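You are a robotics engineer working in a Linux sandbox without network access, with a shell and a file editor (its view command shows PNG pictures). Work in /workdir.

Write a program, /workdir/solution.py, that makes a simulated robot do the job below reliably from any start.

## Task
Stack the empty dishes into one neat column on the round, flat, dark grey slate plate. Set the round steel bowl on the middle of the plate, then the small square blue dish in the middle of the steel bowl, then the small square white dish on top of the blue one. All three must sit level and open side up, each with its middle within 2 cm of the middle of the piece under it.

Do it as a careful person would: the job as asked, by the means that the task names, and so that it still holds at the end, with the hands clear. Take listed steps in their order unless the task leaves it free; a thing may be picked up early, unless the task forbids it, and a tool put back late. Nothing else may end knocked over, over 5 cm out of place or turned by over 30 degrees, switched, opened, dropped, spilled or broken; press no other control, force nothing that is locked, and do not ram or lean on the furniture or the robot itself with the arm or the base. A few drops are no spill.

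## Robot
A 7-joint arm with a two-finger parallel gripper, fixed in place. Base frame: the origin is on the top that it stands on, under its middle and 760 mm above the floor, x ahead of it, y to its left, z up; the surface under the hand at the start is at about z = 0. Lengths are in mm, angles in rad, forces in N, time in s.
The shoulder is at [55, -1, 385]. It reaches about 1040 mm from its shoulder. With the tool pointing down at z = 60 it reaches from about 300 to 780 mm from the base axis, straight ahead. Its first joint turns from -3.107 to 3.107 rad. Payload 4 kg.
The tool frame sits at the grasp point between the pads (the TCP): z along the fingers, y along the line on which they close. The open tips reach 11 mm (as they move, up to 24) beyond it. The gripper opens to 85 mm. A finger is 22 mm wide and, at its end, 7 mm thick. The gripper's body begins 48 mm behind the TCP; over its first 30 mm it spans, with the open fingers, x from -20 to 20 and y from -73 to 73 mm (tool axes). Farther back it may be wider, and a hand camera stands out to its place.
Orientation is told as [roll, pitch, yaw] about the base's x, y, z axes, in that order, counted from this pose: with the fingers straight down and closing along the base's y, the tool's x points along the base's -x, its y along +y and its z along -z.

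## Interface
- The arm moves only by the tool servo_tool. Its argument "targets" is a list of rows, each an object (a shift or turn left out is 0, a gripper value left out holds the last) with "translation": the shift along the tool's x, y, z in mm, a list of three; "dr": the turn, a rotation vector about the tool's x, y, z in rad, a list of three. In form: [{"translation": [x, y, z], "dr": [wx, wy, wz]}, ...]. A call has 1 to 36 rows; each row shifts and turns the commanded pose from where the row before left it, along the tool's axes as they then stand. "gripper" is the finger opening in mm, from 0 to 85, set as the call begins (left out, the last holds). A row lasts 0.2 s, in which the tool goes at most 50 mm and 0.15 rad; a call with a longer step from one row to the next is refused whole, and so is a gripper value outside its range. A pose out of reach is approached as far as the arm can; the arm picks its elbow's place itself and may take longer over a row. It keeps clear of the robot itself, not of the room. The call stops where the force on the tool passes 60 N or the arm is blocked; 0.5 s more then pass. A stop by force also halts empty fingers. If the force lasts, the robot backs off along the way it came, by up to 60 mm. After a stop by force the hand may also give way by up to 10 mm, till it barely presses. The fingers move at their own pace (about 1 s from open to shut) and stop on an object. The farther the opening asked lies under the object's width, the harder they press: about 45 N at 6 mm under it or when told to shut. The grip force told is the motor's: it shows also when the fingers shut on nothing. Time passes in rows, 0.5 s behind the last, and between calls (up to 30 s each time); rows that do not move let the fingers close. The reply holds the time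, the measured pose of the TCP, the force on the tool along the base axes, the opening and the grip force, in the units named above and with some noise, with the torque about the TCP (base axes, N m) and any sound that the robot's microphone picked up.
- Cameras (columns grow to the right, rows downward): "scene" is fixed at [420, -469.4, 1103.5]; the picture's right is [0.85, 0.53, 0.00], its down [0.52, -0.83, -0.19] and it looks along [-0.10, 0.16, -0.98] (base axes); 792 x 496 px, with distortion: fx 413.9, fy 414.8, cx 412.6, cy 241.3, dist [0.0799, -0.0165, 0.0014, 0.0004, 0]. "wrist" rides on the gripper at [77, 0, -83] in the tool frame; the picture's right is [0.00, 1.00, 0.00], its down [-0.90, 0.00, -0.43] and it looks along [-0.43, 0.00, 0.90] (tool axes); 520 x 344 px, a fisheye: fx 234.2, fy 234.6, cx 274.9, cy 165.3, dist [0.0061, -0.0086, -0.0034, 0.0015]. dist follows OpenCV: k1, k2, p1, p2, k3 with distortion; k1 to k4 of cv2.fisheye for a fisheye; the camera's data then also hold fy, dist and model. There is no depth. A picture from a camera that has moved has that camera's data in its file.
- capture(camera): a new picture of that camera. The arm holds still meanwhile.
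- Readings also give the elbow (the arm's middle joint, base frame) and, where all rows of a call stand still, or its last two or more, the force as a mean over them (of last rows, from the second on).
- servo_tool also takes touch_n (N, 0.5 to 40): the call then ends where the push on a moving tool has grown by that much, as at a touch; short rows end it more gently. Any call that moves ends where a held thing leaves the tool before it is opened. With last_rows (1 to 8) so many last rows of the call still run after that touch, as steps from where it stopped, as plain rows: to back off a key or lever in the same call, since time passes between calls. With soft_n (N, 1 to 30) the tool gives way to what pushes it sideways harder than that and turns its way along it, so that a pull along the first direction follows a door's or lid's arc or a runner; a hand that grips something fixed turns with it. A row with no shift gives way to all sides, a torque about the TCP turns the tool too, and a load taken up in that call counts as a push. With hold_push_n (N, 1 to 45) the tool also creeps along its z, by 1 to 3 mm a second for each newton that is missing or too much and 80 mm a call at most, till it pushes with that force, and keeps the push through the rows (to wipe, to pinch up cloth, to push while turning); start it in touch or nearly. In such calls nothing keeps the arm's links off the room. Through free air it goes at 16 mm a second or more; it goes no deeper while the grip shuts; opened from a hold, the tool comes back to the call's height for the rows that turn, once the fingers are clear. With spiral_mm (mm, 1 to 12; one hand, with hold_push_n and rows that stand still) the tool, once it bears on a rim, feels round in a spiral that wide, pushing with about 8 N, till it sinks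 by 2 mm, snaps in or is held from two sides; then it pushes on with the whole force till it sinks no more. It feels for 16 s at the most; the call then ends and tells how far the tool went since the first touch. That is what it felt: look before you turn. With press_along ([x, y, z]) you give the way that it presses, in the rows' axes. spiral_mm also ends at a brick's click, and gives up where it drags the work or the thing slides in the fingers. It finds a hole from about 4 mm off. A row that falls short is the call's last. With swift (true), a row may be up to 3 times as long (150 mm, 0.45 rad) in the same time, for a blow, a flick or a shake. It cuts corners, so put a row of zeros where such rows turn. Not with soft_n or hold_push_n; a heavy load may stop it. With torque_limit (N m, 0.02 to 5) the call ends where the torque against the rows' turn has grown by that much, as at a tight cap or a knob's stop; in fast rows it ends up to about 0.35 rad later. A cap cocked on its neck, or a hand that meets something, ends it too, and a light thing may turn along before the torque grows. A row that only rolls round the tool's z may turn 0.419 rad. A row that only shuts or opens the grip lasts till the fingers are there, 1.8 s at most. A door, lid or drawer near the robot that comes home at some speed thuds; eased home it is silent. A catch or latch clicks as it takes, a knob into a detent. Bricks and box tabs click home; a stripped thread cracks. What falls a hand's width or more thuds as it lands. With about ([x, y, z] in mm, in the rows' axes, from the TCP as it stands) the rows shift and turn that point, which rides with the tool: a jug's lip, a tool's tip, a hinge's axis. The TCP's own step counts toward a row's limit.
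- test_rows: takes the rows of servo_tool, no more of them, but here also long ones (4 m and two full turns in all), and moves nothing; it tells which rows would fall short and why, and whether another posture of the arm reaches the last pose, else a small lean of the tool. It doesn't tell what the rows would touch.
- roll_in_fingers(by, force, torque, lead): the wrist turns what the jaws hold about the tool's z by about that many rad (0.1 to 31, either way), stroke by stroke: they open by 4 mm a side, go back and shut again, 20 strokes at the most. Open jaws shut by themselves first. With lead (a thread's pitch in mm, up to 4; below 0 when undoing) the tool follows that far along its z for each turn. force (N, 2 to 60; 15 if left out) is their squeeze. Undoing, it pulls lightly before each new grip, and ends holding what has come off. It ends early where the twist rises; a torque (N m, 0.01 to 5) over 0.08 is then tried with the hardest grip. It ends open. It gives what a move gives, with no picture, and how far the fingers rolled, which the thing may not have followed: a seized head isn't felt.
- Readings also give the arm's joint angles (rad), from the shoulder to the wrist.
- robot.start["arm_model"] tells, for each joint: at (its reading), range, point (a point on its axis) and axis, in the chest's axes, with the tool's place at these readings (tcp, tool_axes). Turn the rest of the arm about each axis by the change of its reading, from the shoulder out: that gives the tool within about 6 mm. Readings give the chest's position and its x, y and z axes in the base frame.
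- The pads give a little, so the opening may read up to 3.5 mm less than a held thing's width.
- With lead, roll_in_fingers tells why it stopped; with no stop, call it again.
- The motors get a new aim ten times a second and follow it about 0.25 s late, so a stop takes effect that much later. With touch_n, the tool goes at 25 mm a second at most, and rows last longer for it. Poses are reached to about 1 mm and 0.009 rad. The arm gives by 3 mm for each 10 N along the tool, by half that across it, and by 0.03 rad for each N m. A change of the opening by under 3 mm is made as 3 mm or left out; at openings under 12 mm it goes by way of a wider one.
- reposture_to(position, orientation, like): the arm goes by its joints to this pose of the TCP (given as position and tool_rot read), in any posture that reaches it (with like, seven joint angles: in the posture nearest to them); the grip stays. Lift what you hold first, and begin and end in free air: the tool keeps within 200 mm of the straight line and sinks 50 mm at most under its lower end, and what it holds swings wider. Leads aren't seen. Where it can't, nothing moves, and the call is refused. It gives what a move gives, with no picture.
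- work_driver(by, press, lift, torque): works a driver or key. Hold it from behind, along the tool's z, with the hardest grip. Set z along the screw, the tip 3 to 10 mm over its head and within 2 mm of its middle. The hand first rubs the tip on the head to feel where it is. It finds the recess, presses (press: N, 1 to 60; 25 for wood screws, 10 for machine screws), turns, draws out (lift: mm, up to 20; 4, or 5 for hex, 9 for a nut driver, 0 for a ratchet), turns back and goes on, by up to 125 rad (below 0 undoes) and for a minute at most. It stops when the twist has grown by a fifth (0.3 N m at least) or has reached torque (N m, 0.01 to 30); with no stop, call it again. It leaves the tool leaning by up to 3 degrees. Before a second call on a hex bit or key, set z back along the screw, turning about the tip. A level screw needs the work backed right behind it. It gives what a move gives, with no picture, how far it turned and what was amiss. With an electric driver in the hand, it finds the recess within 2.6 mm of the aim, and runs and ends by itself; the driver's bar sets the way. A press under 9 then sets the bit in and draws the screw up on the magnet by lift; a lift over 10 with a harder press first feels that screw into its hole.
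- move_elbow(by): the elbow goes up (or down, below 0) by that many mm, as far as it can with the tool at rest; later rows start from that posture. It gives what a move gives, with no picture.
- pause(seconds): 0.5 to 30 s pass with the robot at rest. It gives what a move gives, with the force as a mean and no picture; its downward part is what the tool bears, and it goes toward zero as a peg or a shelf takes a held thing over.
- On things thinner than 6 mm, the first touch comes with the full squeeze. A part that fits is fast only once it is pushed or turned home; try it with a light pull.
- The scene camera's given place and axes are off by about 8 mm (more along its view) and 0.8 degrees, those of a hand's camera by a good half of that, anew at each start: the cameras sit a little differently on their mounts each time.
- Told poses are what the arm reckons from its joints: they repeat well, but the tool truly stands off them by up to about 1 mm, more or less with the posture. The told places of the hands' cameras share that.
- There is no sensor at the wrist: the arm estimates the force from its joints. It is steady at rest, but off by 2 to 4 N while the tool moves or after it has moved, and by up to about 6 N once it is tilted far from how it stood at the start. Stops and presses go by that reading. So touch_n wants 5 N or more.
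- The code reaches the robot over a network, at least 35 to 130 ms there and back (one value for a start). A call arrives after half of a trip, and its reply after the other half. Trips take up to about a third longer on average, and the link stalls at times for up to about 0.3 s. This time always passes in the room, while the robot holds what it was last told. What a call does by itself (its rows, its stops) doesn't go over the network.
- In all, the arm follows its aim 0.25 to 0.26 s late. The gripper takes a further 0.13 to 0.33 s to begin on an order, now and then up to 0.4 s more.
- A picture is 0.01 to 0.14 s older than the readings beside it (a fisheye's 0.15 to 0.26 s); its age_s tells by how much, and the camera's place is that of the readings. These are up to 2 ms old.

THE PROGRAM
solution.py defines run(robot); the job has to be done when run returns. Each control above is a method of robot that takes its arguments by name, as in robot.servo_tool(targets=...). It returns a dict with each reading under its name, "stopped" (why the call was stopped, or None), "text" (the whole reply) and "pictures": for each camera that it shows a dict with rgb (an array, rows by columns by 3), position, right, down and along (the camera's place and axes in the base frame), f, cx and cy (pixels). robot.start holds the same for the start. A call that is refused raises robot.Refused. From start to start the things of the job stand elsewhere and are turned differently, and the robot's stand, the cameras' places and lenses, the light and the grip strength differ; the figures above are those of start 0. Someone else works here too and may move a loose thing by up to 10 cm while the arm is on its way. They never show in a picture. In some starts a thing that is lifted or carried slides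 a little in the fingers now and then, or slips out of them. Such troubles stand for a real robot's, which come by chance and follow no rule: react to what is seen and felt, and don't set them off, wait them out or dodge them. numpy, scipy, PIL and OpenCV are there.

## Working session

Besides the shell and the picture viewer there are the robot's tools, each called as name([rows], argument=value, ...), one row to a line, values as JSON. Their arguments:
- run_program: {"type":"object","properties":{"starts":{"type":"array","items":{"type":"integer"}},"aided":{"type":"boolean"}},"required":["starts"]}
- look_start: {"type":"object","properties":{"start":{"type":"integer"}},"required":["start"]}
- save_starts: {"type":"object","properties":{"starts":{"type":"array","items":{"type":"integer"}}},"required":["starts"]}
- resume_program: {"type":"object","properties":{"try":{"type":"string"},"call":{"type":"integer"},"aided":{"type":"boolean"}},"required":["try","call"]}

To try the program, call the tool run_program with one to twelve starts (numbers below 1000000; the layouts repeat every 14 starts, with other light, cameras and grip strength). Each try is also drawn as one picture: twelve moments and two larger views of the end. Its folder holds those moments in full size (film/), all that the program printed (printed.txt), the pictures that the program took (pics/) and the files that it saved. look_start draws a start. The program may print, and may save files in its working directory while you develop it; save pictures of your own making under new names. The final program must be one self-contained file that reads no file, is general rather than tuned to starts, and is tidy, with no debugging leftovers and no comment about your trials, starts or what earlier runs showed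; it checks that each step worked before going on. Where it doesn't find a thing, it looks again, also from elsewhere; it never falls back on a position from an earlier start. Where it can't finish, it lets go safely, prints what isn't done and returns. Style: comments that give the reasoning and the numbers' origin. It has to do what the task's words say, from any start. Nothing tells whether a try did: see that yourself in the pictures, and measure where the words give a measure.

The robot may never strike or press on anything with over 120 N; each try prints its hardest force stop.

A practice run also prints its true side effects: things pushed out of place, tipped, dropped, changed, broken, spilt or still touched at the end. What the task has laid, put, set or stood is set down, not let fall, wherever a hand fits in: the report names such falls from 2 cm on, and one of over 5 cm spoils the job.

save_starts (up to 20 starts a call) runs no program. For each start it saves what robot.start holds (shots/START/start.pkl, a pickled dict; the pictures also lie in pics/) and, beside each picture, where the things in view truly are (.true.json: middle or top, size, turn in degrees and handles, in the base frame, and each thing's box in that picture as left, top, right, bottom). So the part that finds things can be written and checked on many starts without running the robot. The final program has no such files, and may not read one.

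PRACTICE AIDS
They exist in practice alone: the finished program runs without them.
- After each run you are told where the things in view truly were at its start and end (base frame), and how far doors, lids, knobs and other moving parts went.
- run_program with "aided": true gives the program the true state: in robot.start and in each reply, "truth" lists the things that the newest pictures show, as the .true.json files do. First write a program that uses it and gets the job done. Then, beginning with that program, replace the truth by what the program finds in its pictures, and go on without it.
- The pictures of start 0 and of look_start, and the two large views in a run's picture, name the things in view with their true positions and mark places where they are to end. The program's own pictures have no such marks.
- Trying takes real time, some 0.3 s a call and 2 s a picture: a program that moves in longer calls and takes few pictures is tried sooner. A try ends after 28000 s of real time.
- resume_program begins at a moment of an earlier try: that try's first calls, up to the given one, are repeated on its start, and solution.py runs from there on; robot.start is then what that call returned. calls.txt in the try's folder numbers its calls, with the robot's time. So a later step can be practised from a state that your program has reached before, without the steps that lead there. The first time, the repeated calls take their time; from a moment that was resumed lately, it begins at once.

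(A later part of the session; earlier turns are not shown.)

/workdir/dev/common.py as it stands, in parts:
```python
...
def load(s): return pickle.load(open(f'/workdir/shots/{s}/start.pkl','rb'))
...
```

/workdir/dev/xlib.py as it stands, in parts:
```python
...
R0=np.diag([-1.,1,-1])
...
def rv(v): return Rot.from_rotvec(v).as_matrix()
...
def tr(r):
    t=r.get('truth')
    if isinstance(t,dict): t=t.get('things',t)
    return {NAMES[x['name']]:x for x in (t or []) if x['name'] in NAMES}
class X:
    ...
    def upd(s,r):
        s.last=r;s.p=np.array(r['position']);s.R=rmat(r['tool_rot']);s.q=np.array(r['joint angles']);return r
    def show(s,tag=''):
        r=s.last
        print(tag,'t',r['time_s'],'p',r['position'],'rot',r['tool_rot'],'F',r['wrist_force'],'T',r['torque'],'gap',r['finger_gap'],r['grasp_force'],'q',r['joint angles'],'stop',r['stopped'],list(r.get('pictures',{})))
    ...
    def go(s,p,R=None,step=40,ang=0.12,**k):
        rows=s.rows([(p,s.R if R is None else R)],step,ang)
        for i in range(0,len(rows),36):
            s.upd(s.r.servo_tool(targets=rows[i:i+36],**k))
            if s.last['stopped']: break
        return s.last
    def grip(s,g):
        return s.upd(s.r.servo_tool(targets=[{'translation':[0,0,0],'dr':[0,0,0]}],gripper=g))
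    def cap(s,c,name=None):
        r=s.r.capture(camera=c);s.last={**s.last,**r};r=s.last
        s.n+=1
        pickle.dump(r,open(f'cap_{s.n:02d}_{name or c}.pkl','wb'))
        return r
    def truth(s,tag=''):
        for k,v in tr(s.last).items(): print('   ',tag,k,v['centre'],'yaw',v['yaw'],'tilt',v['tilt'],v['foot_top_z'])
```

```bash
cd /workdir/runs/004_start1; grep -v "^     " printed.txt | cut -c1-400; ls . pics; cat calls.txt | cut -c1-150; python3 -c "
import cv2,glob,numpy as np
f=sorted(glob.glob('pics/0*_wrist.png'))[1:]
ims=[cv2.imread(x) for x in f]
while len(ims)%3: ims.append(ims[0]*0)
cv2.imwrite('/tmp/a.png',np.vstack([np.hstack(ims[i:i+3]) for i in range(0,len(ims),3)]))
"
```

```text
start t 0.0 p [277.8, 375.8, 298.4] rot [0.0, 0.0, 0.0] F [0.0, 0.0, 0.0] T [0.0, 0.0, 0.0] gap 85.3 0.0 q [0.93, 0.414, -0.157, 1.709, 0.073, 1.025, 2.03] stop None ['scene', 'wrist']
dict_keys(['stopped', 'text', 'time_s', 'position', 'tool_rot', 'wrist_force', 'torque', 'finger_gap', 'grasp_force', 'joint angles', 'elbow', 'chest position', 'chest axes', 'truth', 'pictures', 'arm_model'])
[{'name': 'steel parts dish', 'centre': [622.0, 675.0, 21.0], 'size': [150.0, 146.0, 42.0], 'yaw': 80.0, 'tilt': 0, 'foot_top_z': [0.0, 42.0]}, {'name': 'slate candle plate', 'centre': [442.0, 367.0, 3.0], 'size': [150.0, 150.0, 6.0], 'yaw': 21.0, 'tilt': 0, 'foot_top_z': [0.0, 6.0]}, {'name': 'nozz
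would fall short: row 1 (row 1: joint 4 at its end (1 is at the shoulder); short by 341.0 mm and 0.0 rad; no clear posture reaches the last pose from here)
would fall short: row 1 (row 1: joint 4 at its end (1 is at the shoulder); short by 169.0 mm and 0.0 rad; no clear posture reaches the last pose from here; it does with the tool turned by [-0.192, 0.192, 0.0] rad about the base axes)
every row is in reach
above t 2.4 p [223.0, 257.3, 150.1] rot [0.002, 0.002, 0.944] F [-0.4, -0.1, -0.4] T [-0.13, 0.12, 0.12] gap 85.3 0.1 q [0.785, 0.517, -0.284, 2.297, 0.387, 0.372, 2.691] stop None []
time_s: 2.4
position: [223.0, 257.3, 150.1]
tool_rot: [0.002, 0.002, 0.944]
wrist_force: [-0.4, -0.1, -0.4]
torque: [-0.13, 0.12, 0.12]
finger_gap: 85.3
grasp_force: 0.1
joint angles: [0.785, 0.517, -0.284, 2.297, 0.387, 0.372, 2.691]
elbow: [210.1, 142.0, 752.0]
joints allow a turn about the tool's z of: [6.283, -1.222]
chest position: [-0.0, -0.1, 384.9]
chest axes: [[1.0, 0.0, 0.0], [0.0, 1.0, 0.0], [0.0, 0.0, 1.0]] dict_keys(['stopped', 'text', 'time_s', 'position', 'tool_rot', 'wrist_force', 'torque', 'finger_gap', 'grasp_force', 'joint angles', 'elbow', "joints allow a turn about the tool's z of", 'chest position', 'chest axes', 'truth', 'pictures']) 1.8355634212493896
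taken dict_keys(['stopped', 'text', 'time_s', 'position', 'tool_rot', 'wrist_force', 'torque', 'finger_gap', 'grasp_force', 'joint angles', 'elbow', "joints allow a turn about the tool's z of", 'chest position', 'chest axes', 'truth', 'pictures', 'taken'])
low t 4.1 p [223.8, 257.0, 59.8] rot [0.002, -0.004, 0.94] F [-0.4, -1.7, -1.3] T [0.25, -0.04, 0.15] gap 0.0 27.6 q [0.983, 0.782, -0.021, 2.335, 0.529, 0.024, 2.557] stop None []
low t 4.9 p [222.1, 256.8, 35.2] rot [-0.003, 0.0, 0.943] F [0.1, -1.3, 0.1] T [0.12, -0.05, 0.01] gap 0.0 28.8 q [1.038, 0.86, 0.042, 2.33, 0.531, -0.056, 2.543] stop None []
floor touch t 6.5 p [223.3, 257.0, 28.0] rot [-0.007, -0.002, 0.941] F [-1.5, 0.8, 0.7] T [-0.15, -0.2, 0.05] gap 0.0 28.6 q [1.052, 0.885, 0.061, 2.325, 0.531, -0.08, 2.539] stop stopped in row 5: the force on the tool changed by as much as was asked; the commanded pose now lies on the row's line, as far along as the tool got []
time_s: 6.5
position: [223.3, 257.0, 28.0]
tool_rot: [-0.007, -0.002, 0.941]
wrist_force: [-1.5, 0.8, 0.7]
torque: [-0.15, -0.2, 0.05]
finger_gap: 0.0
grasp_force: 28.6
joint angles: [1.052, 0.885, 0.061, 2.325, 0.531, -0.08, 2.539]
elbow: [225.9, 280.0, 650.9]
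joints allow a turn about the tool's z of: [6.283, -1.396]
chest position: [-0.0, -0.1, 384.9]
chest axes: [[1.0, 0.0, 0.0], [0.0, 1.0, 0.0], [0.0, 0.0, 1.0]]
stopped in row 5: the force on the tool changed by as much as was asked; the commanded pose now lies on the row's line, as far along as the tool got
up t 7.2 p [222.8, 257.7, 60.1] rot [0.002, -0.002, 0.942] F [0.2, -0.7, -1.4] T [0.11, 0.11, 0.05] gap 0.0 28.6 q [0.984, 0.78, -0.024, 2.334, 0.552, 0.03, 2.531] stop None []
table touch t 11.1 p [281.7, 337.8, 23.9] rot [0.004, 0.0, 0.946] F [-0.4, 0.0, 0.1] T [-0.05, 0.13, 0.19] gap 0.0 28.5 q [0.853, 0.934, -0.185, 1.993, 0.583, 0.265, 2.555] stop stopped in row 7: the force on the tool changed by as much as was asked; the commanded pose now lies on the row's line, as far along as the tool got []
 t 13.0 p [192.5, 278.8, 60.5] rot [-0.005, -0.003, 0.944] F [-0.8, -1.1, -0.2] T [0.19, 0.08, 0.07] gap 30.0 0.1 q [1.108, 0.78, -0.028, 2.323, 0.607, 0.044, 2.351] stop None []
 t 14.4 p [192.1, 279.6, 27.7] rot [0.003, 0.003, 0.944] F [-1.6, -0.8, 2.0] T [0.16, -0.14, 0.13] gap 30.0 0.2 q [1.15, 0.885, 0.038, 2.307, 0.616, -0.058, 2.344] stop None []
shut t 16.0 p [192.4, 279.9, 28.1] rot [0.003, 0.002, 0.944] F [-0.7, 0.5, 3.4] T [0.01, -0.03, 0.05] gap 4.0 32.8 q [1.15, 0.883, 0.038, 2.307, 0.616, -0.058, 2.344] stop None []
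lifted t 17.4 p [191.9, 278.8, 59.3] rot [0.003, 0.003, 0.944] F [-0.3, -2.2, -1.6] T [0.22, 0.08, -0.27] gap 4.0 32.2 q [1.086, 0.787, -0.047, 2.318, 0.628, 0.049, 2.339] stop None []
pause t 19.0 p [191.9, 278.8, 59.1] rot [0.003, 0.003, 0.944] F [-0.4, -2.4, -1.4] T [0.24, 0.08, -0.26] gap 4.0 32.9 q [1.086, 0.787, -0.047, 2.318, 0.628, 0.049, 2.339] stop None []
set t 21.7 p [192.3, 279.4, 28.1] rot [-0.003, 0.002, 0.944] F [-0.1, -1.2, 1.4] T [0.14, -0.01, 0.12] gap 4.0 33.1 q [1.164, 0.883, 0.049, 2.307, 0.63, -0.056, 2.323] stop stopped in row 5: the force on the tool changed by as much as was asked; the commanded pose now lies on the row's line, as far along as the tool got []
 t 23.0 p [192.2, 279.3, 28.0] rot [-0.003, -0.007, 0.944] F [-1.2, -2.0, -0.4] T [0.25, -0.19, 0.12] gap 30.0 0.0 q [1.176, 0.883, 0.065, 2.316, 0.627, -0.079, 2.323] stop None []
.:
calls.txt
cap_01_wrist.pkl
cap_02_wrist.pkl
cap_03_wrist.pkl
cap_04_wrist.pkl
cap_05_wrist.pkl
cap_06_wrist.pkl
cap_07_scene.pkl
cap_08_wrist.pkl
cap_09_scene.pkl
film
film.png
pics
printed.txt
solution.py

pics:
000_scene.json
000_scene.png
000_wrist.json
000_wrist.png
005_wrist.json
005_wrist.png
007_wrist.json
007_wrist.png
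018_wrist.json
018_wrist.png
020_wrist.json
020_wrist.png
022_wrist.json
022_wrist.png
025_wrist.json
025_wrist.png
027_scene.json
027_scene.png
033_wrist.json
033_wrist.png
035_scene.json
035_scene.png
1 0.1 s test_rows
2 0.1 s test_rows
3 0.2 s test_rows
4 2.4 s servo_tool
5 2.5 s capture
6 4.1 s servo_tool
7 4.2 s capture
8 4.9 s servo_tool
9 6.5 s servo_tool
10 7.2 s servo_tool
11 8.4 s servo_tool
12 9.2 s servo_tool
13 11.1 s servo_tool
14 11.8 s servo_tool
15 13.0 s servo_tool
16 13.0 s capture
17 14.4 s servo_tool
18 14.4 s capture
19 16.0 s servo_tool
20 16.0 s capture
21 17.4 s servo_tool
22 17.4 s capture
23 19.0 s pause
24 19.0 s capture
25 20.2 s servo_tool
26 21.7 s servo_tool
27 23.0 s servo_tool
28 24.3 s servo_tool
29 24.4 s capture
30 26.1 s servo_tool
31 26.1 s capture
```

View /tmp/a.png

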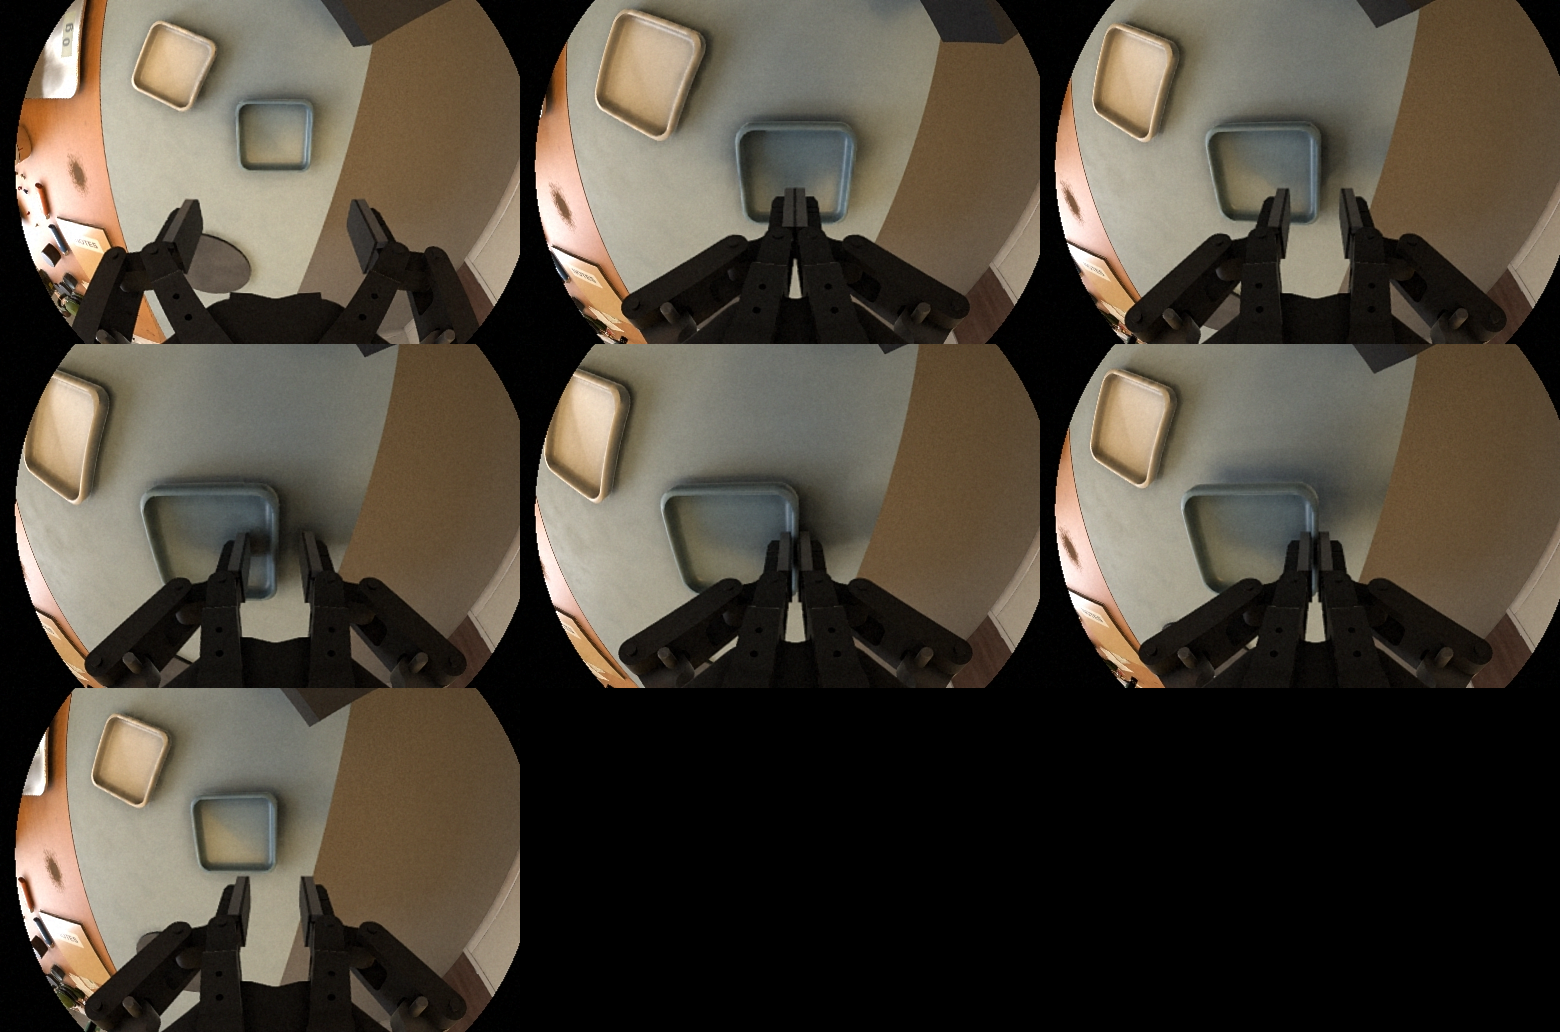

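View /workdir/runs/004_start1/film.png

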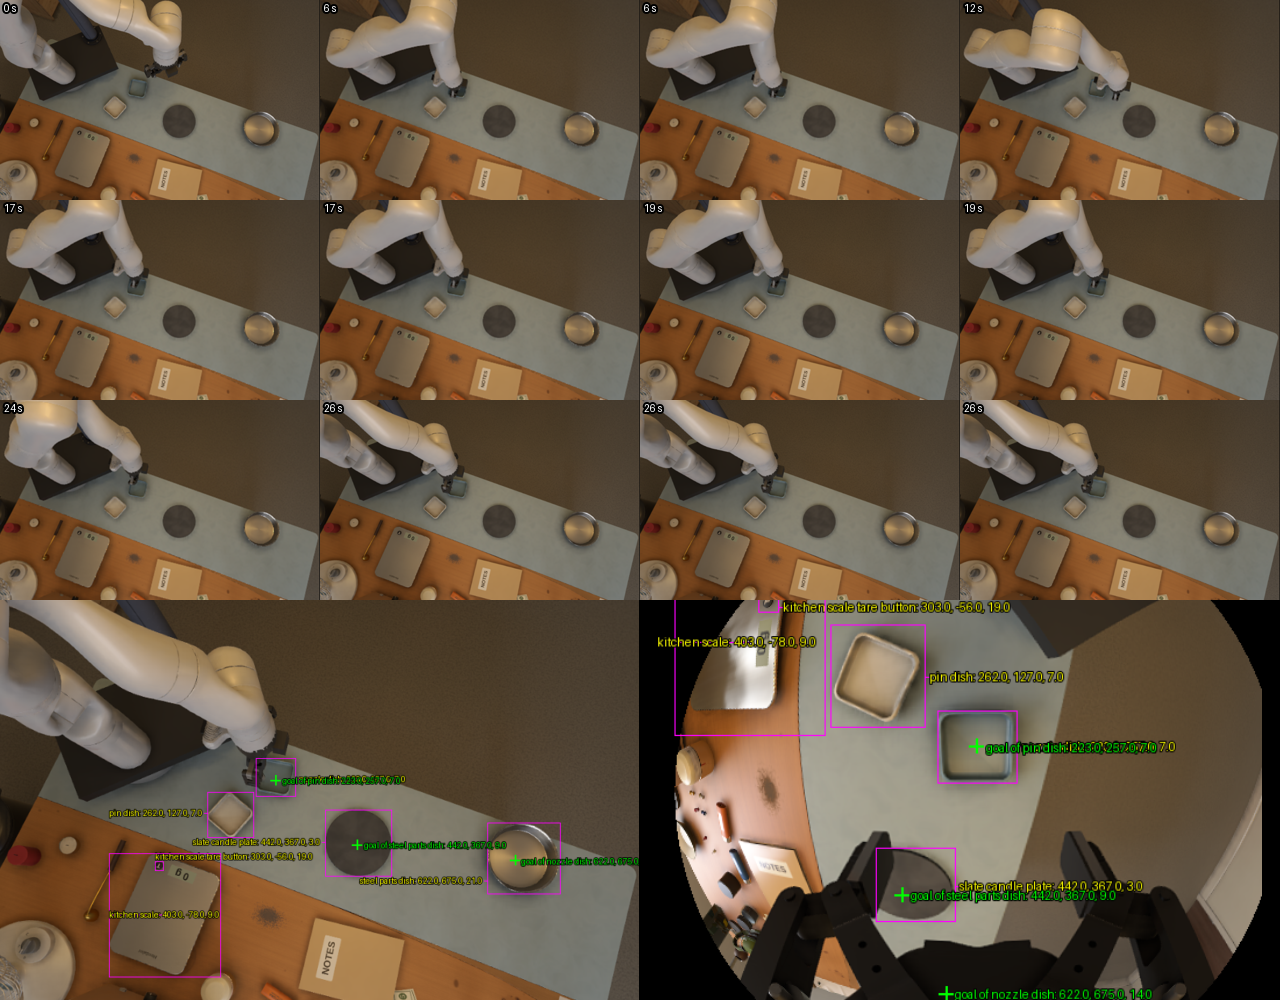

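```bash
cd /workdir/dev; cat >> xlib.py <<'EOF'
def wallR(psi,al,be,sg):
    n=np.array([np.cos(psi)*np.cos(al),np.sin(psi)*np.cos(al),-np.sin(al)])
    d=np.array([-np.cos(psi)*np.sin(al),-np.sin(psi)*np.sin(al),-np.cos(al)])
    y=sg*n;x=np.cross(y,d)
    return np.c_[x,y,d]@rv([0,be,0])
EOF
cat > e2.py <<'EOF'
def run(robot):
    x=X(robot);x.show('start')
    T=tr(robot.start)
    b=np.array(T['bowl']['centre']);b[2]=0
    x.go(b+[0,0,150],R0,gripper=85);x.cap('wrist')
    x.go(b+[0,0,50],R0,gripper=0)
    x.go(b+[0,0,25],R0,step=3,touch_n=6);x.show('floor')
    for r in [58,62,66,70,74,78,82]:
        x.go([x.p[0],x.p[1],74],R0);x.go(b+[0,r,74],R0)
        x.go(b+[0,r,30],R0,step=3,touch_n=5);x.show('r%d'%r)
    x.go([x.p[0],x.p[1],100],R0)
    x.cap('wrist');x.truth()
    for psi,al in [(90,0),(90,23),(100,23),(110,23),(120,15)]:
        b=np.array(tr(x.last)['bowl']['centre']);b[2]=0
        ps=np.radians(psi);R=wallR(ps,np.radians(al),0,1)
        g=b+[69*np.cos(ps),69*np.sin(ps),31]
        p=g-R[:,2]*14
        x.go(p-R[:,2]*50,R,gripper=35);x.go(p,R,step=10);x.show('in')
        x.grip(0);x.show('shut');x.cap('wrist');x.truth('shut')
        x.go(p+[0,0,25],R,step=10);x.upd(robot.pause(seconds=1));x.show('lifted %d %d'%(psi,al));x.cap('wrist');x.truth('up')
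        x.go(p+[0,0,-5],R,step=3,touch_n=6);x.show('set')
        x.grip(35);x.go(p-R[:,2]*50,R);x.cap('wrist');x.truth('after')
EOF
cat xlib.py e2.py > ../solution.py
```

```text
(no output)
```

run_program(starts=[7], aided=true)

```text
start 7: the program ran to its end; ended at 91 s after 82 calls; force stops 0; side effects: none; picture: runs/005_start7/film.png
truly, at the start (base frame, mm): steel parts dish middle [733.0, 14.0, 21.0], turned -114.0 degrees; slate candle plate middle [413.0, 18.0, 3.0], turned -165.0 degrees; nozzle dish middle [203.0, 27.0, 7.0], turned 156.0 degrees; parts dish top [733.0, 14.0, 14.0], turned -114.0 degrees; pin dish middle [-183.0, -6.0, 7.0], turned -37.0 degrees; torch tail cap middle [635.0, -317.0, 112.0], turned 90.0 degrees; pocket torch middle [635.0, -317.0, 52.0], turned 90.0 degrees; gift voucher middle [483.0, -289.0, 0.0], its own corners [[486.0, -255.0, 1.0], [447.0, -274.0, 1.0], [472.0, -320.0, 0.0], [528.0, -308.0, 1.0]], 100% lying open; gift voucher middle [478.0, -291.0, 1.0], its own corners [[482.0, -258.0, 2.0], [444.0, -274.0, 1.0], [467.0, -321.0, 1.0], [519.0, -312.0, 1.0]], 100% lying open; kraft notebook middle [346.0, -253.0, 4.0], turned 97.0 degrees; till receipt middle [561.0, -336.0, 0.0], its own corners [[563.0, -283.0, 0.0], [521.0, -325.0, 0.0], [558.0, -384.0, 0.0], [604.0, -351.0, 1.0]], 100% lying open; till receipt middle [529.0, -350.0, 1.0], its own corners [[556.0, -321.0, 3.0], [497.0, -325.0, 0.0], [505.0, -384.0, 0.0], [557.0, -369.0, 2.0]], 100% lying open; parking ticket middle [509.0, -348.0, 1.0], its own corners [[536.0, -328.0, 2.0], [481.0, -327.0, 1.0], [483.0, -368.0, 1.0], [535.0, -371.0, 2.0]], 100% lying open; ring box lid middle [587.0, -379.0, 16.0], turned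 to -0.0 degrees (shut 0.0, open 100.0); velvet ring box middle [587.0, -379.0, 6.0], turned 100.0 degrees; paper tab middle [642.0, -371.0, 0.0], its own corners [[662.0, -365.0, 0.0], [622.0, -362.0, 0.0], [622.0, -377.0, 0.0], [661.0, -381.0, 0.0]], 100% lying open
truly, at the end (base frame, mm): steel parts dish middle [731.0, 22.0, 21.0], turned -119.0 degrees; slate candle plate middle [413.0, 18.0, 3.0], turned -165.0 degrees; nozzle dish middle [203.0, 27.0, 7.0], turned 156.0 degrees; parts dish top [731.0, 22.0, 14.0], turned -119.0 degrees; pin dish middle [-183.0, -6.0, 7.0], turned -37.0 degrees; torch tail cap middle [635.0, -317.0, 112.0], turned 90.0 degrees; pocket torch middle [635.0, -317.0, 52.0], turned 90.0 degrees; push pin middle [812.0, -303.0, 5.0], turned -104.0 degrees; wrapped plaster middle [731.0, -340.0, 0.0], its own corners [[754.0, -299.0, 0.0], [689.0, -359.0, 0.0], [689.0, -359.0, 0.0], [769.0, -323.0, 1.0]], 100% lying open; gift voucher middle [483.0, -289.0, 0.0], its own corners [[486.0, -255.0, 1.0], [447.0, -274.0, 1.0], [472.0, -320.0, 0.0], [528.0, -308.0, 1.0]], 100% lying open
truly, parts that move: ring box lid turns from 0 (shut) to 100 (open) degrees: -0 at the start, -0 to -0 on the way, -0 at the end; spark wheel turns from 0 (shut) to 360 (open) degrees: 0 at the start, 0 to 0 on the way, 0 at the end; gas lever slides from 0 (shut) to 3 (open) mm: -0 at the start, -0 to -0 on the way, -0 at the end; torch button slides from 0 (shut) to 2 (open) mm: -0 at the start, -0 to -0 on the way, -0 at the end
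3, -1.52, 1.506, -2.541] stop None []
    up bowl [735.0, 21.0, 44.0] yaw -116.0 tilt 2 [19.0, 70.0]
    up plate [413.0, 18.0, 3.0] yaw -165.0 tilt 0 [0.0, 6.0]
    up blue [203.0, 27.0, 7.0] yaw 156.0 tilt 0 [0.0, 14.0]
    up white [-183.0, -6.0, 7.0] yaw -37.0 tilt 0 [0.0, 14.0]
set t 77.5 p [706.3, 92.6, 48.3] rot [-0.41, -0.002, 0.346] F [-2.1, -2.1, 2.3] T [0.62, 0.05, 0.13] gap 4.9 33.9 q [0.787, 1.761, 1.827, 1.065, -1.524, 1.47, -2.559] stop stopped in row 9: the force on the tool changed by as much as was asked; the commanded pose now lies on the row's line, as far along as the tool got []
    after bowl [735.0, 20.0, 21.0] yaw -117.0 tilt 0 [0.0, 42.0]
    after plate [413.0, 18.0, 3.0] yaw -165.0 tilt 0 [0.0, 6.0]
    after blue [203.0, 27.0, 7.0] yaw 156.0 tilt 0 [0.0, 14.0]
    after white [-183.0, -6.0, 7.0] yaw -37.0 tilt 0 [0.0, 14.0]
in t 82.4 p [698.3, 81.9, 44.6] rot [-0.258, 0.0, 0.52] F [-0.1, -1.2, -0.2] T [0.22, 0.14, 0.06] gap 34.8 0.0 q [0.756, 1.712, 1.737, 1.185, -1.611, 1.461, -2.215] stop None []
shut t 83.9 p [700.2, 82.1, 47.0] rot [-0.285, -0.004, 0.527] F [-1.1, -1.5, 4.5] T [-0.07, -0.46, 0.34] gap 4.9 33.7 q [0.768, 1.717, 1.747, 1.192, -1.606, 1.449, -2.217] stop None []
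    shut bowl [735.0, 19.0, 22.0] yaw -118.0 tilt 2 [-2.0, 46.0]
    shut plate [413.0, 18.0, 3.0] yaw -165.0 tilt 0 [0.0, 6.0]
    shut blue [203.0, 27.0, 7.0] yaw 156.0 tilt 0 [0.0, 14.0]
    shut white [-183.0, -6.0, 7.0] yaw -37.0 tilt 0 [0.0, 14.0]
lifted 120 15 t 86.7 p [697.9, 82.9, 67.3] rot [-0.239, 0.003, 0.518] F [-2.3, -1.4, -1.5] T [0.44, -0.02, 0.02] gap 4.3 33.4 q [0.744, 1.676, 1.752, 1.176, -1.593, 1.506, -2.206] stop None []
    up bowl [731.0, 21.0, 36.0] yaw -119.0 tilt 7 [3.0, 69.0]
    up plate [413.0, 18.0, 3.0] yaw -165.0 tilt 0 [0.0, 6.0]
    up blue [203.0, 27.0, 7.0] yaw 156.0 tilt 0 [0.0, 14.0]
    up white [-183.0, -6.0, 7.0] yaw -37.0 tilt 0 [0.0, 14.0]
set t 88.9 p [698.2, 83.1, 52.0] rot [-0.265, 0.004, 0.52] F [-1.8, -2.6, 1.5] T [0.43, 0.06, 0.14] gap 4.3 33.9 q [0.759, 1.709, 1.754, 1.183, -1.606, 1.477, -2.22] stop stopped in row 8: the force on the tool changed by as much as was asked; the commanded pose now lies on the row's line, as far along as the tool got []
    after bowl [731.0, 22.0, 21.0] yaw -119.0 tilt 0 [0.0, 42.0]
    after plate [413.0, 18.0, 3.0] yaw -165.0 tilt 0 [0.0, 6.0]
    after blue [203.0, 27.0, 7.0] yaw 156.0 tilt 0 [0.0, 14.0]
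    after white [-183.0, -6.0, 7.0] yaw -37.0 tilt 0 [0.0, 14.0]
```

```bash
cd /workdir/runs/005_start7; grep -v -E "plate|blue|white" printed.txt | cut -c1-220;  python3 -c "
import cv2,glob,numpy as np
f=sorted(glob.glob('pics/0*_wrist.png'))[1:10]
ims=[cv2.imread(x) for x in f]
while len(ims)%3: ims.append(ims[0]*0)
cv2.imwrite('/tmp/a.png',np.vstack([np.hstack(ims[i:i+3]) for i in range(0,len(ims),3)]))
"
```

```text
start t 0.0 p [539.5, -63.1, 290.5] rot [0.0, 0.002, -0.002] F [0.0, 0.0, 0.0] T [0.0, 0.0, 0.0] gap 85.3 0.1 q [0.431, 0.649, 0.937, 1.576, -0.55, 1.201, -2.531] stop None ['scene', 'wrist']
floor t 5.7 p [733.5, 14.1, 37.0] rot [0.003, -0.005, 0.005] F [-1.8, -1.8, 2.3] T [0.19, -0.07, 0.05] gap 0.0 25.4 q [0.258, 1.339, 0.723, 0.859, -0.785, 1.152, -2.813] stop stopped in row 7: the force on the tool chang
r58 t 10.7 p [734.2, 70.3, 46.0] rot [0.002, -0.005, -0.004] F [-3.9, -4.3, 3.9] T [0.12, -0.21, 0.12] gap 0.0 25.7 q [0.333, 1.335, 0.719, 0.829, -0.768, 1.176, -2.925] stop stopped in row 13: the force on the tool chan
r62 t 14.1 p [733.1, 75.1, 60.4] rot [0.0, 0.003, -0.002] F [0.2, -1.0, 2.0] T [0.13, 0.17, 0.01] gap 0.0 25.4 q [0.34, 1.316, 0.721, 0.82, -0.754, 1.206, -2.939] stop stopped in row 6: the force on the tool changed by a
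r66 t 17.4 p [733.5, 79.8, 64.0] rot [-0.002, 0.002, 0.001] F [-1.7, -1.1, 4.1] T [0.16, 0.08, -0.05] gap 0.0 25.9 q [0.346, 1.311, 0.721, 0.817, -0.747, 1.211, -2.948] stop stopped in row 6: the force on the tool change
r70 t 20.8 p [734.0, 84.4, 64.9] rot [0.002, -0.005, 0.002] F [-3.1, -1.9, 1.4] T [0.08, -0.18, 0.09] gap 0.0 25.2 q [0.353, 1.306, 0.716, 0.827, -0.747, 1.199, -2.95] stop stopped in row 6: the force on the tool changed
r74 t 24.0 p [733.8, 88.1, 64.9] rot [0.005, 0.005, 0.002] F [-1.6, -1.6, 3.1] T [-0.03, 0.04, 0.1] gap 0.0 25.6 q [0.349, 1.312, 0.712, 0.799, -0.744, 1.222, -2.965] stop stopped in row 6: the force on the tool changed 
r78 t 27.4 p [733.8, 92.4, 65.1] rot [-0.003, 0.002, 0.002] F [-0.6, -1.3, 3.6] T [-0.04, 0.12, -0.01] gap 0.0 25.9 q [0.36, 1.312, 0.712, 0.801, -0.737, 1.216, -2.976] stop stopped in row 6: the force on the tool change
r82 t 30.8 p [734.0, 95.9, 64.7] rot [0.002, -0.007, -0.003] F [-0.2, -1.4, 3.6] T [0.07, 0.11, -0.03] gap 0.0 26.0 q [0.365, 1.307, 0.707, 0.817, -0.738, 1.199, -2.978] stop stopped in row 7: the force on the tool chang
     bowl [732.0, 17.0, 21.0] yaw -117.0 tilt 0 [0.0, 42.0]
in t 34.5 p [731.8, 85.9, 45.2] rot [0.0, -0.002, -0.002] F [-2.4, -2.5, 1.8] T [0.31, -0.08, -0.03] gap 34.8 0.0 q [0.349, 1.33, 0.691, 0.826, -0.738, 1.169, -2.958] stop None []
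shut t 36.0 p [732.4, 85.2, 48.3] rot [-0.019, -0.004, -0.007] F [-2.3, -3.6, 6.4] T [-0.31, 0.18, -0.2] gap 10.7 35.4 q [0.36, 1.332, 0.703, 0.82, -0.728, 1.176, -2.978] stop None []
    shut bowl [732.0, 17.0, 22.0] yaw -117.0 tilt 2 [-2.0, 46.0]
lifted 90 0 t 38.8 p [732.7, 82.8, 68.2] rot [-0.005, -0.005, 0.002] F [-1.7, -3.1, 2.1] T [-0.7, 0.16, -0.02] gap 7.2 35.7 q [0.351, 1.295, 0.7, 0.831, -0.723, 1.196, -2.957] stop None []
    up bowl [733.0, 19.0, 29.0] yaw -117.0 tilt 12 [-12.0, 71.0]
set t 40.8 p [733.4, 87.4, 60.6] rot [-0.011, -0.002, 0.0] F [-3.8, -1.2, 7.1] T [-0.53, -0.29, -0.16] gap 8.4 35.6 q [0.354, 1.314, 0.7, 0.812, -0.721, 1.197, -2.976] stop stopped in row 7: the force on the tool changed
    after bowl [733.0, 24.0, 21.0] yaw -117.0 tilt 0 [0.0, 42.0]
in t 46.6 p [730.8, 110.0, 84.8] rot [-0.319, 0.0, 0.012] F [-2.0, -1.2, 1.5] T [0.26, -0.04, -0.05] gap 34.8 0.1 q [0.583, 1.651, 1.892, 0.649, -1.557, 1.677, -3.06] stop None []
shut t 48.1 p [730.8, 110.0, 84.6] rot [-0.318, 0.0, 0.012] F [-2.0, -1.3, 1.5] T [0.28, -0.05, -0.04] gap 0.0 29.1 q [0.583, 1.651, 1.892, 0.649, -1.557, 1.677, -3.058] stop None []
    shut bowl [733.0, 24.0, 21.0] yaw -117.0 tilt 0 [0.0, 42.0]
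lifted 90 23 t 50.5 p [731.1, 108.6, 82.5] rot [-0.326, -0.003, 0.012] F [-0.3, -2.0, 0.7] T [0.28, 0.21, -0.03] gap 0.0 28.7 q [0.586, 1.656, 1.894, 0.656, -1.553, 1.67, -3.058] stop None []
    up bowl [733.0, 24.0, 21.0] yaw -117.0 tilt 0 [0.0, 42.0]
set t 51.6 p [730.0, 107.8, 76.2] rot [-0.339, 0.0, 0.012] F [-0.8, -2.4, 2.2] T [0.38, 0.03, 0.05] gap 0.0 28.8 q [0.593, 1.635, 1.78, 0.648, -1.44, 1.623, -3.068] stop None []
    after bowl [733.0, 24.0, 21.0] yaw -117.0 tilt 0 [0.0, 42.0]
in t 56.8 p [720.6, 96.5, 43.7] rot [-0.4, 0.002, 0.173] F [-0.8, -4.0, 1.3] T [0.58, 0.16, 0.17] gap 34.8 0.0 q [0.686, 1.744, 1.859, 0.834, -1.51, 1.548, -2.847] stop None []
shut t 59.1 p [719.9, 97.5, 43.6] rot [-0.394, 0.0, 0.173] F [-1.3, -3.2, 2.6] T [0.76, 0.17, 0.14] gap 2.9 31.3 q [0.688, 1.742, 1.855, 0.84, -1.511, 1.548, -2.841] stop None []
    shut bowl [731.0, 25.0, 24.0] yaw -118.0 tilt 3 [-2.0, 50.0]
lifted 100 23 t 61.9 p [720.5, 97.6, 69.9] rot [-0.408, 0.0, 0.175] F [-1.6, -1.6, -2.2] T [0.5, -0.03, 0.16] gap 2.9 31.4 q [0.689, 1.716, 1.888, 0.843, -1.501, 1.585, -2.831] stop None []
    up bowl [732.0, 25.0, 51.0] yaw -118.0 tilt 3 [24.0, 79.0]
set t 65.0 p [720.8, 97.5, 41.8] rot [-0.41, 0.002, 0.175] F [-1.8, -2.0, 0.9] T [0.5, 0.01, 0.16] gap 2.9 30.9 q [0.688, 1.747, 1.857, 0.829, -1.501, 1.543, -2.855] stop stopped in row 11: the force on the tool changed 
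    after bowl [732.0, 23.0, 21.0] yaw -118.0 tilt 0 [0.0, 42.0]
in t 70.8 p [706.6, 92.6, 43.5] rot [-0.398, -0.002, 0.352] F [-2.7, -1.3, 2.8] T [0.22, -0.19, 0.15] gap 34.8 0.1 q [0.782, 1.768, 1.826, 1.066, -1.541, 1.466, -2.545] stop None []
shut t 72.3 p [706.3, 93.0, 42.8] rot [-0.4, -0.002, 0.354] F [-3.3, -1.3, 2.5] T [0.48, -0.09, 0.12] gap 4.9 34.2 q [0.785, 1.77, 1.826, 1.068, -1.541, 1.464, -2.546] stop None []
    shut bowl [734.0, 24.0, 23.0] yaw -117.0 tilt 2 [-3.0, 48.0]
lifted 110 23 t 75.1 p [707.2, 92.8, 69.9] rot [-0.4, 0.0, 0.345] F [-0.9, -1.2, -1.9] T [0.29, 0.19, 0.08] gap 4.9 34.3 q [0.778, 1.733, 1.852, 1.063, -1.52, 1.506, -2.541] stop None []
    up bowl [735.0, 21.0, 44.0] yaw -116.0 tilt 2 [19.0, 70.0]
set t 77.5 p [706.3, 92.6, 48.3] rot [-0.41, -0.002, 0.346] F [-2.1, -2.1, 2.3] T [0.62, 0.05, 0.13] gap 4.9 33.9 q [0.787, 1.761, 1.827, 1.065, -1.524, 1.47, -2.559] stop stopped in row 9: the force on the tool changed 
    after bowl [735.0, 20.0, 21.0] yaw -117.0 tilt 0 [0.0, 42.0]
in t 82.4 p [698.3, 81.9, 44.6] rot [-0.258, 0.0, 0.52] F [-0.1, -1.2, -0.2] T [0.22, 0.14, 0.06] gap 34.8 0.0 q [0.756, 1.712, 1.737, 1.185, -1.611, 1.461, -2.215] stop None []
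shut t 83.9 p [700.2, 82.1, 47.0] rot [-0.285, -0.004, 0.527] F [-1.1, -1.5, 4.5] T [-0.07, -0.46, 0.34] gap 4.9 33.7 q [0.768, 1.717, 1.747, 1.192, -1.606, 1.449, -2.217] stop None []
    shut bowl [735.0, 19.0, 22.0] yaw -118.0 tilt 2 [-2.0, 46.0]
lifted 120 15 t 86.7 p [697.9, 82.9, 67.3] rot [-0.239, 0.003, 0.518] F [-2.3, -1.4, -1.5] T [0.44, -0.02, 0.02] gap 4.3 33.4 q [0.744, 1.676, 1.752, 1.176, -1.593, 1.506, -2.206] stop None []
    up bowl [731.0, 21.0, 36.0] yaw -119.0 tilt 7 [3.0, 69.0]
set t 88.9 p [698.2, 83.1, 52.0] rot [-0.265, 0.004, 0.52] F [-1.8, -2.6, 1.5] T [0.43, 0.06, 0.14] gap 4.3 33.9 q [0.759, 1.709, 1.754, 1.183, -1.606, 1.477, -2.22] stop stopped in row 8: the force on the tool changed b
    after bowl [731.0, 22.0, 21.0] yaw -119.0 tilt 0 [0.0, 42.0]
```

View /tmp/a.png

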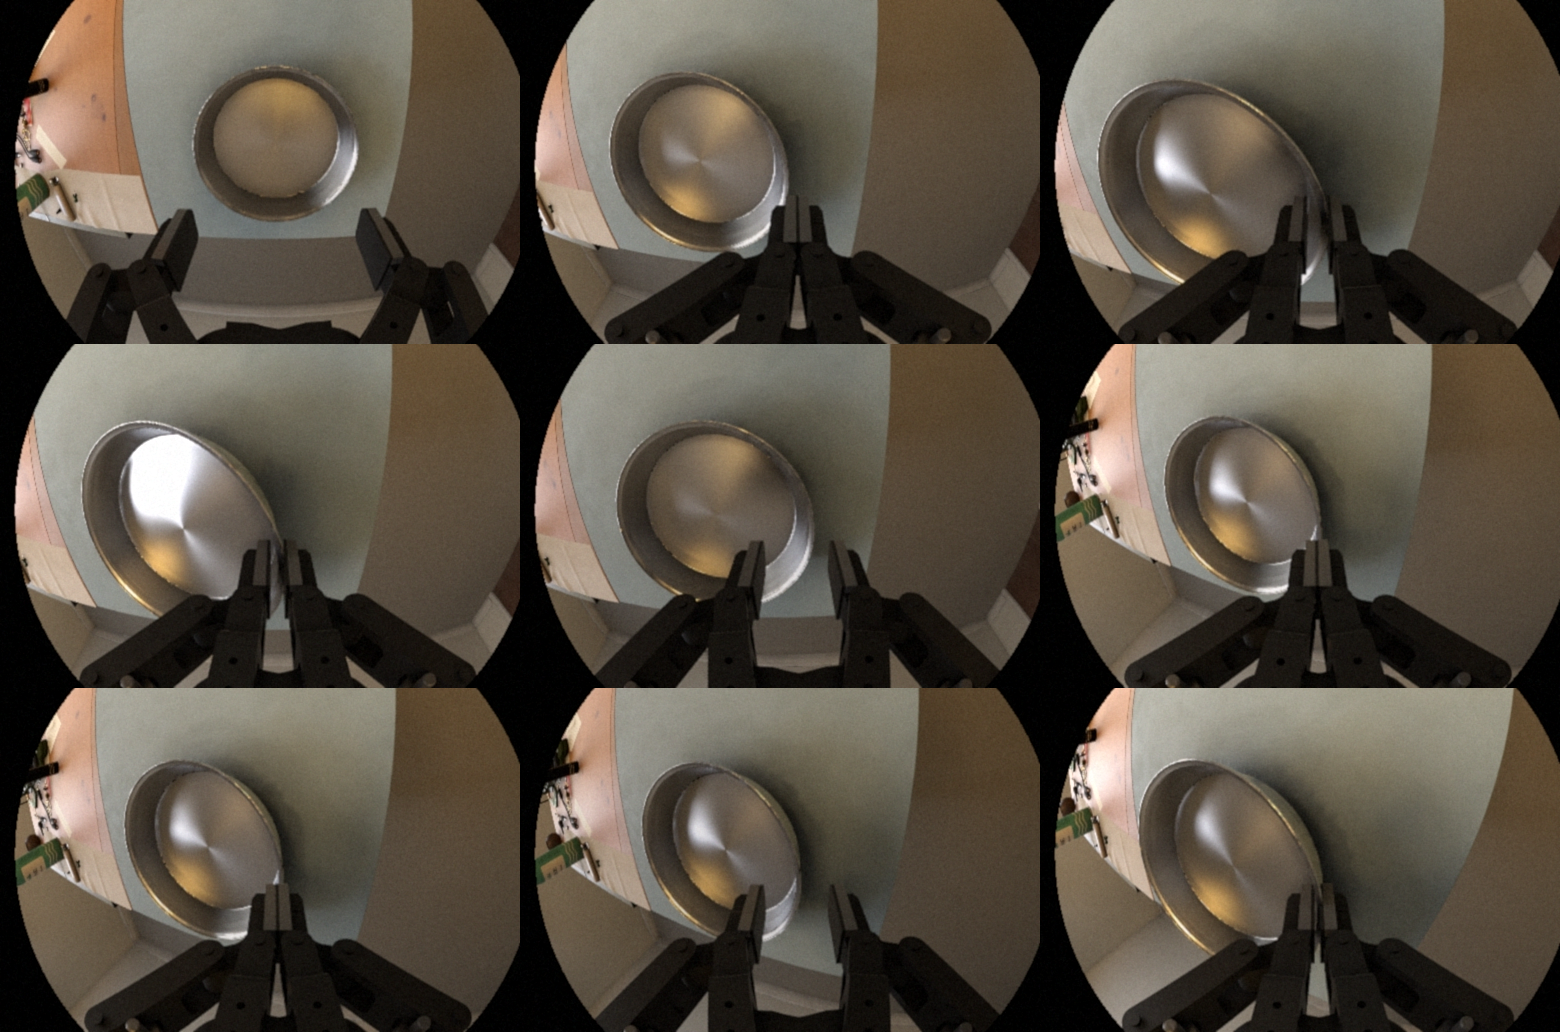

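```bash
cd /workdir/dev; cat > kin0.py <<'EOF'
from common import *
from scipy.spatial.transform import Rotation as Rot
np.set_printoptions(precision=3,suppress=True,linewidth=160)
def zero(m):
    at=np.array(m['at']);P=np.array(m['point']);A=np.array(m['axis']);A/=np.linalg.norm(A,axis=1)[:,None]
    R=np.eye(3);t=np.zeros(3)
    for i in range(7):
        print(i+1,R@P[i]+t,R@A[i])
        r=Rot.from_rotvec(-A[i]*at[i]).as_matrix()
        t=t+R@(P[i]-r@P[i]);R=R@r
    print(R@m['tcp']+t);print(R@np.array(m['tool_axes']).T)
for s in [0,7]: zero(load(s)['arm_model'])
# triangulate the mast
def ray(p,u,v):
    K=np.array([[p['f'],0,p['cx']],[0,p['fy'],p['cy']],[0,0,1]])
    x,y=cv2.undistortPoints(np.array([[[u,v]]],float),K,np.array(p['dist']))[0,0]
    d=x*p['right']+y*p['down']+p['along'];return np.array(p['position']),d/np.linalg.norm(d)
def tri(rs):
    A=sum(np.eye(3)-np.outer(d,d) for o,d in rs);b=sum((np.eye(3)-np.outer(d,d))@o for o,d in rs)
    return np.linalg.solve(A,b)
p4=load(4)['pictures']['scene'];p18=load(18)['pictures']['scene']
print('collar',tri([ray(p4,518,146),ray(p18,490,165)]))
print('foot',tri([ray(p4,469,283),ray(p18,445,323)]))
print('hinge',tri([ray(p4,532,62),ray(p18,510,32)]))
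print('head',tri([ray(p4,490,95),ray(p18,445,90)]))
p6=load(6)['pictures']['scene'];p12=load(12)['pictures']['scene'];p2=load(2)['pictures']['scene'];p1=load(1)['pictures']['scene'];p10=load(10)['pictures']['scene']
print('corner front left',tri([ray(p4,390,322),ray(p12,313,168),ray(p1,1085-792,169),ray(p10,304,668-496)]))
print('corner front right',tri([ray(p4,357,171),ray(p12,104,215),ray(p1,890-792,246),ray(p10,125,742-496)]))
print('corner back left',tri([ray(p4,490,298),ray(p12,283,63),ray(p1,1040-792,64),ray(p10,258,576-496)]))
EOF
python3 kin0.py; python3 -c "
from common import *
ims=[]
for s,c in [(2,(490,150)),(9,(590,130)),(14,(420,50)),(11,(590,170)),(10,(400,100)),(12,(500,50)),(15,(460,200)),(7,(510,280))]:
    p=load(s)['pictures']['scene']
    im=cv2.getRectSubPix(p['rgb'],(200,200),c)
    ims.append(cv2.resize(np.clip(im*1.5,0,255).astype(np.uint8),(400,400),interpolation=cv2.INTER_CUBIC)[:,:,::-1])
cv2.imwrite('/tmp/a.png',np.vstack([np.hstack(ims[:4]),np.hstack(ims[4:])]))
"
```

```text
1 [  60.     0.  -128.3] [0. 0. 1.]
2 [59.953 -5.393  0.   ] [-0.  1.  0.]
3 [ 59.931 -11.768 210.441] [-0.  0. -1.]
4 [ 60.026  -5.354 420.805] [ 0.  1. -0.]
5 [ 60.042   1.033 629.245] [-0. -0. -1.]
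6 [ 60.036   1.175 735.114] [ 0.  1. -0.]
7 [ 59.969   1.373 902.614] [-0. -0. -1.]
[  59.973    1.349 1044.615]
[[-1. -0.  0.]
 [ 0. -1.  0.]
 [ 0.  0.  1.]]
1 [  60.     0.  -128.3] [0. 0. 1.]
2 [59.956 -5.371  0.   ] [-0.  1.  0.]
3 [ 59.963 -11.772 210.431] [ 0. -0. -1.]
4 [ 59.873  -5.365 420.834] [-0.  1. -0.]
5 [ 59.841   0.951 629.331] [ 0.  0. -1.]
6 [ 59.915   1.157 735.246] [-0.  1.  0.]
7 [ 59.863   1.382 902.646] [ 0.  0. -1.]
[  59.797    1.404 1044.746]
[[-1.  0. -0.]
 [-0. -1. -0.]
 [-0. -0.  1.]]
collar [-60.139 148.269 674.922]
foot [-55.741 133.794 -15.916]
hinge [-52.994 135.011 830.79 ]
head [-15.415 131.193 763.472]
corner front left [136.862 210.823 105.971]
corner front right [ 133.808 -126.946  126.507]
corner back left [-69.61  212.634 123.839]
```

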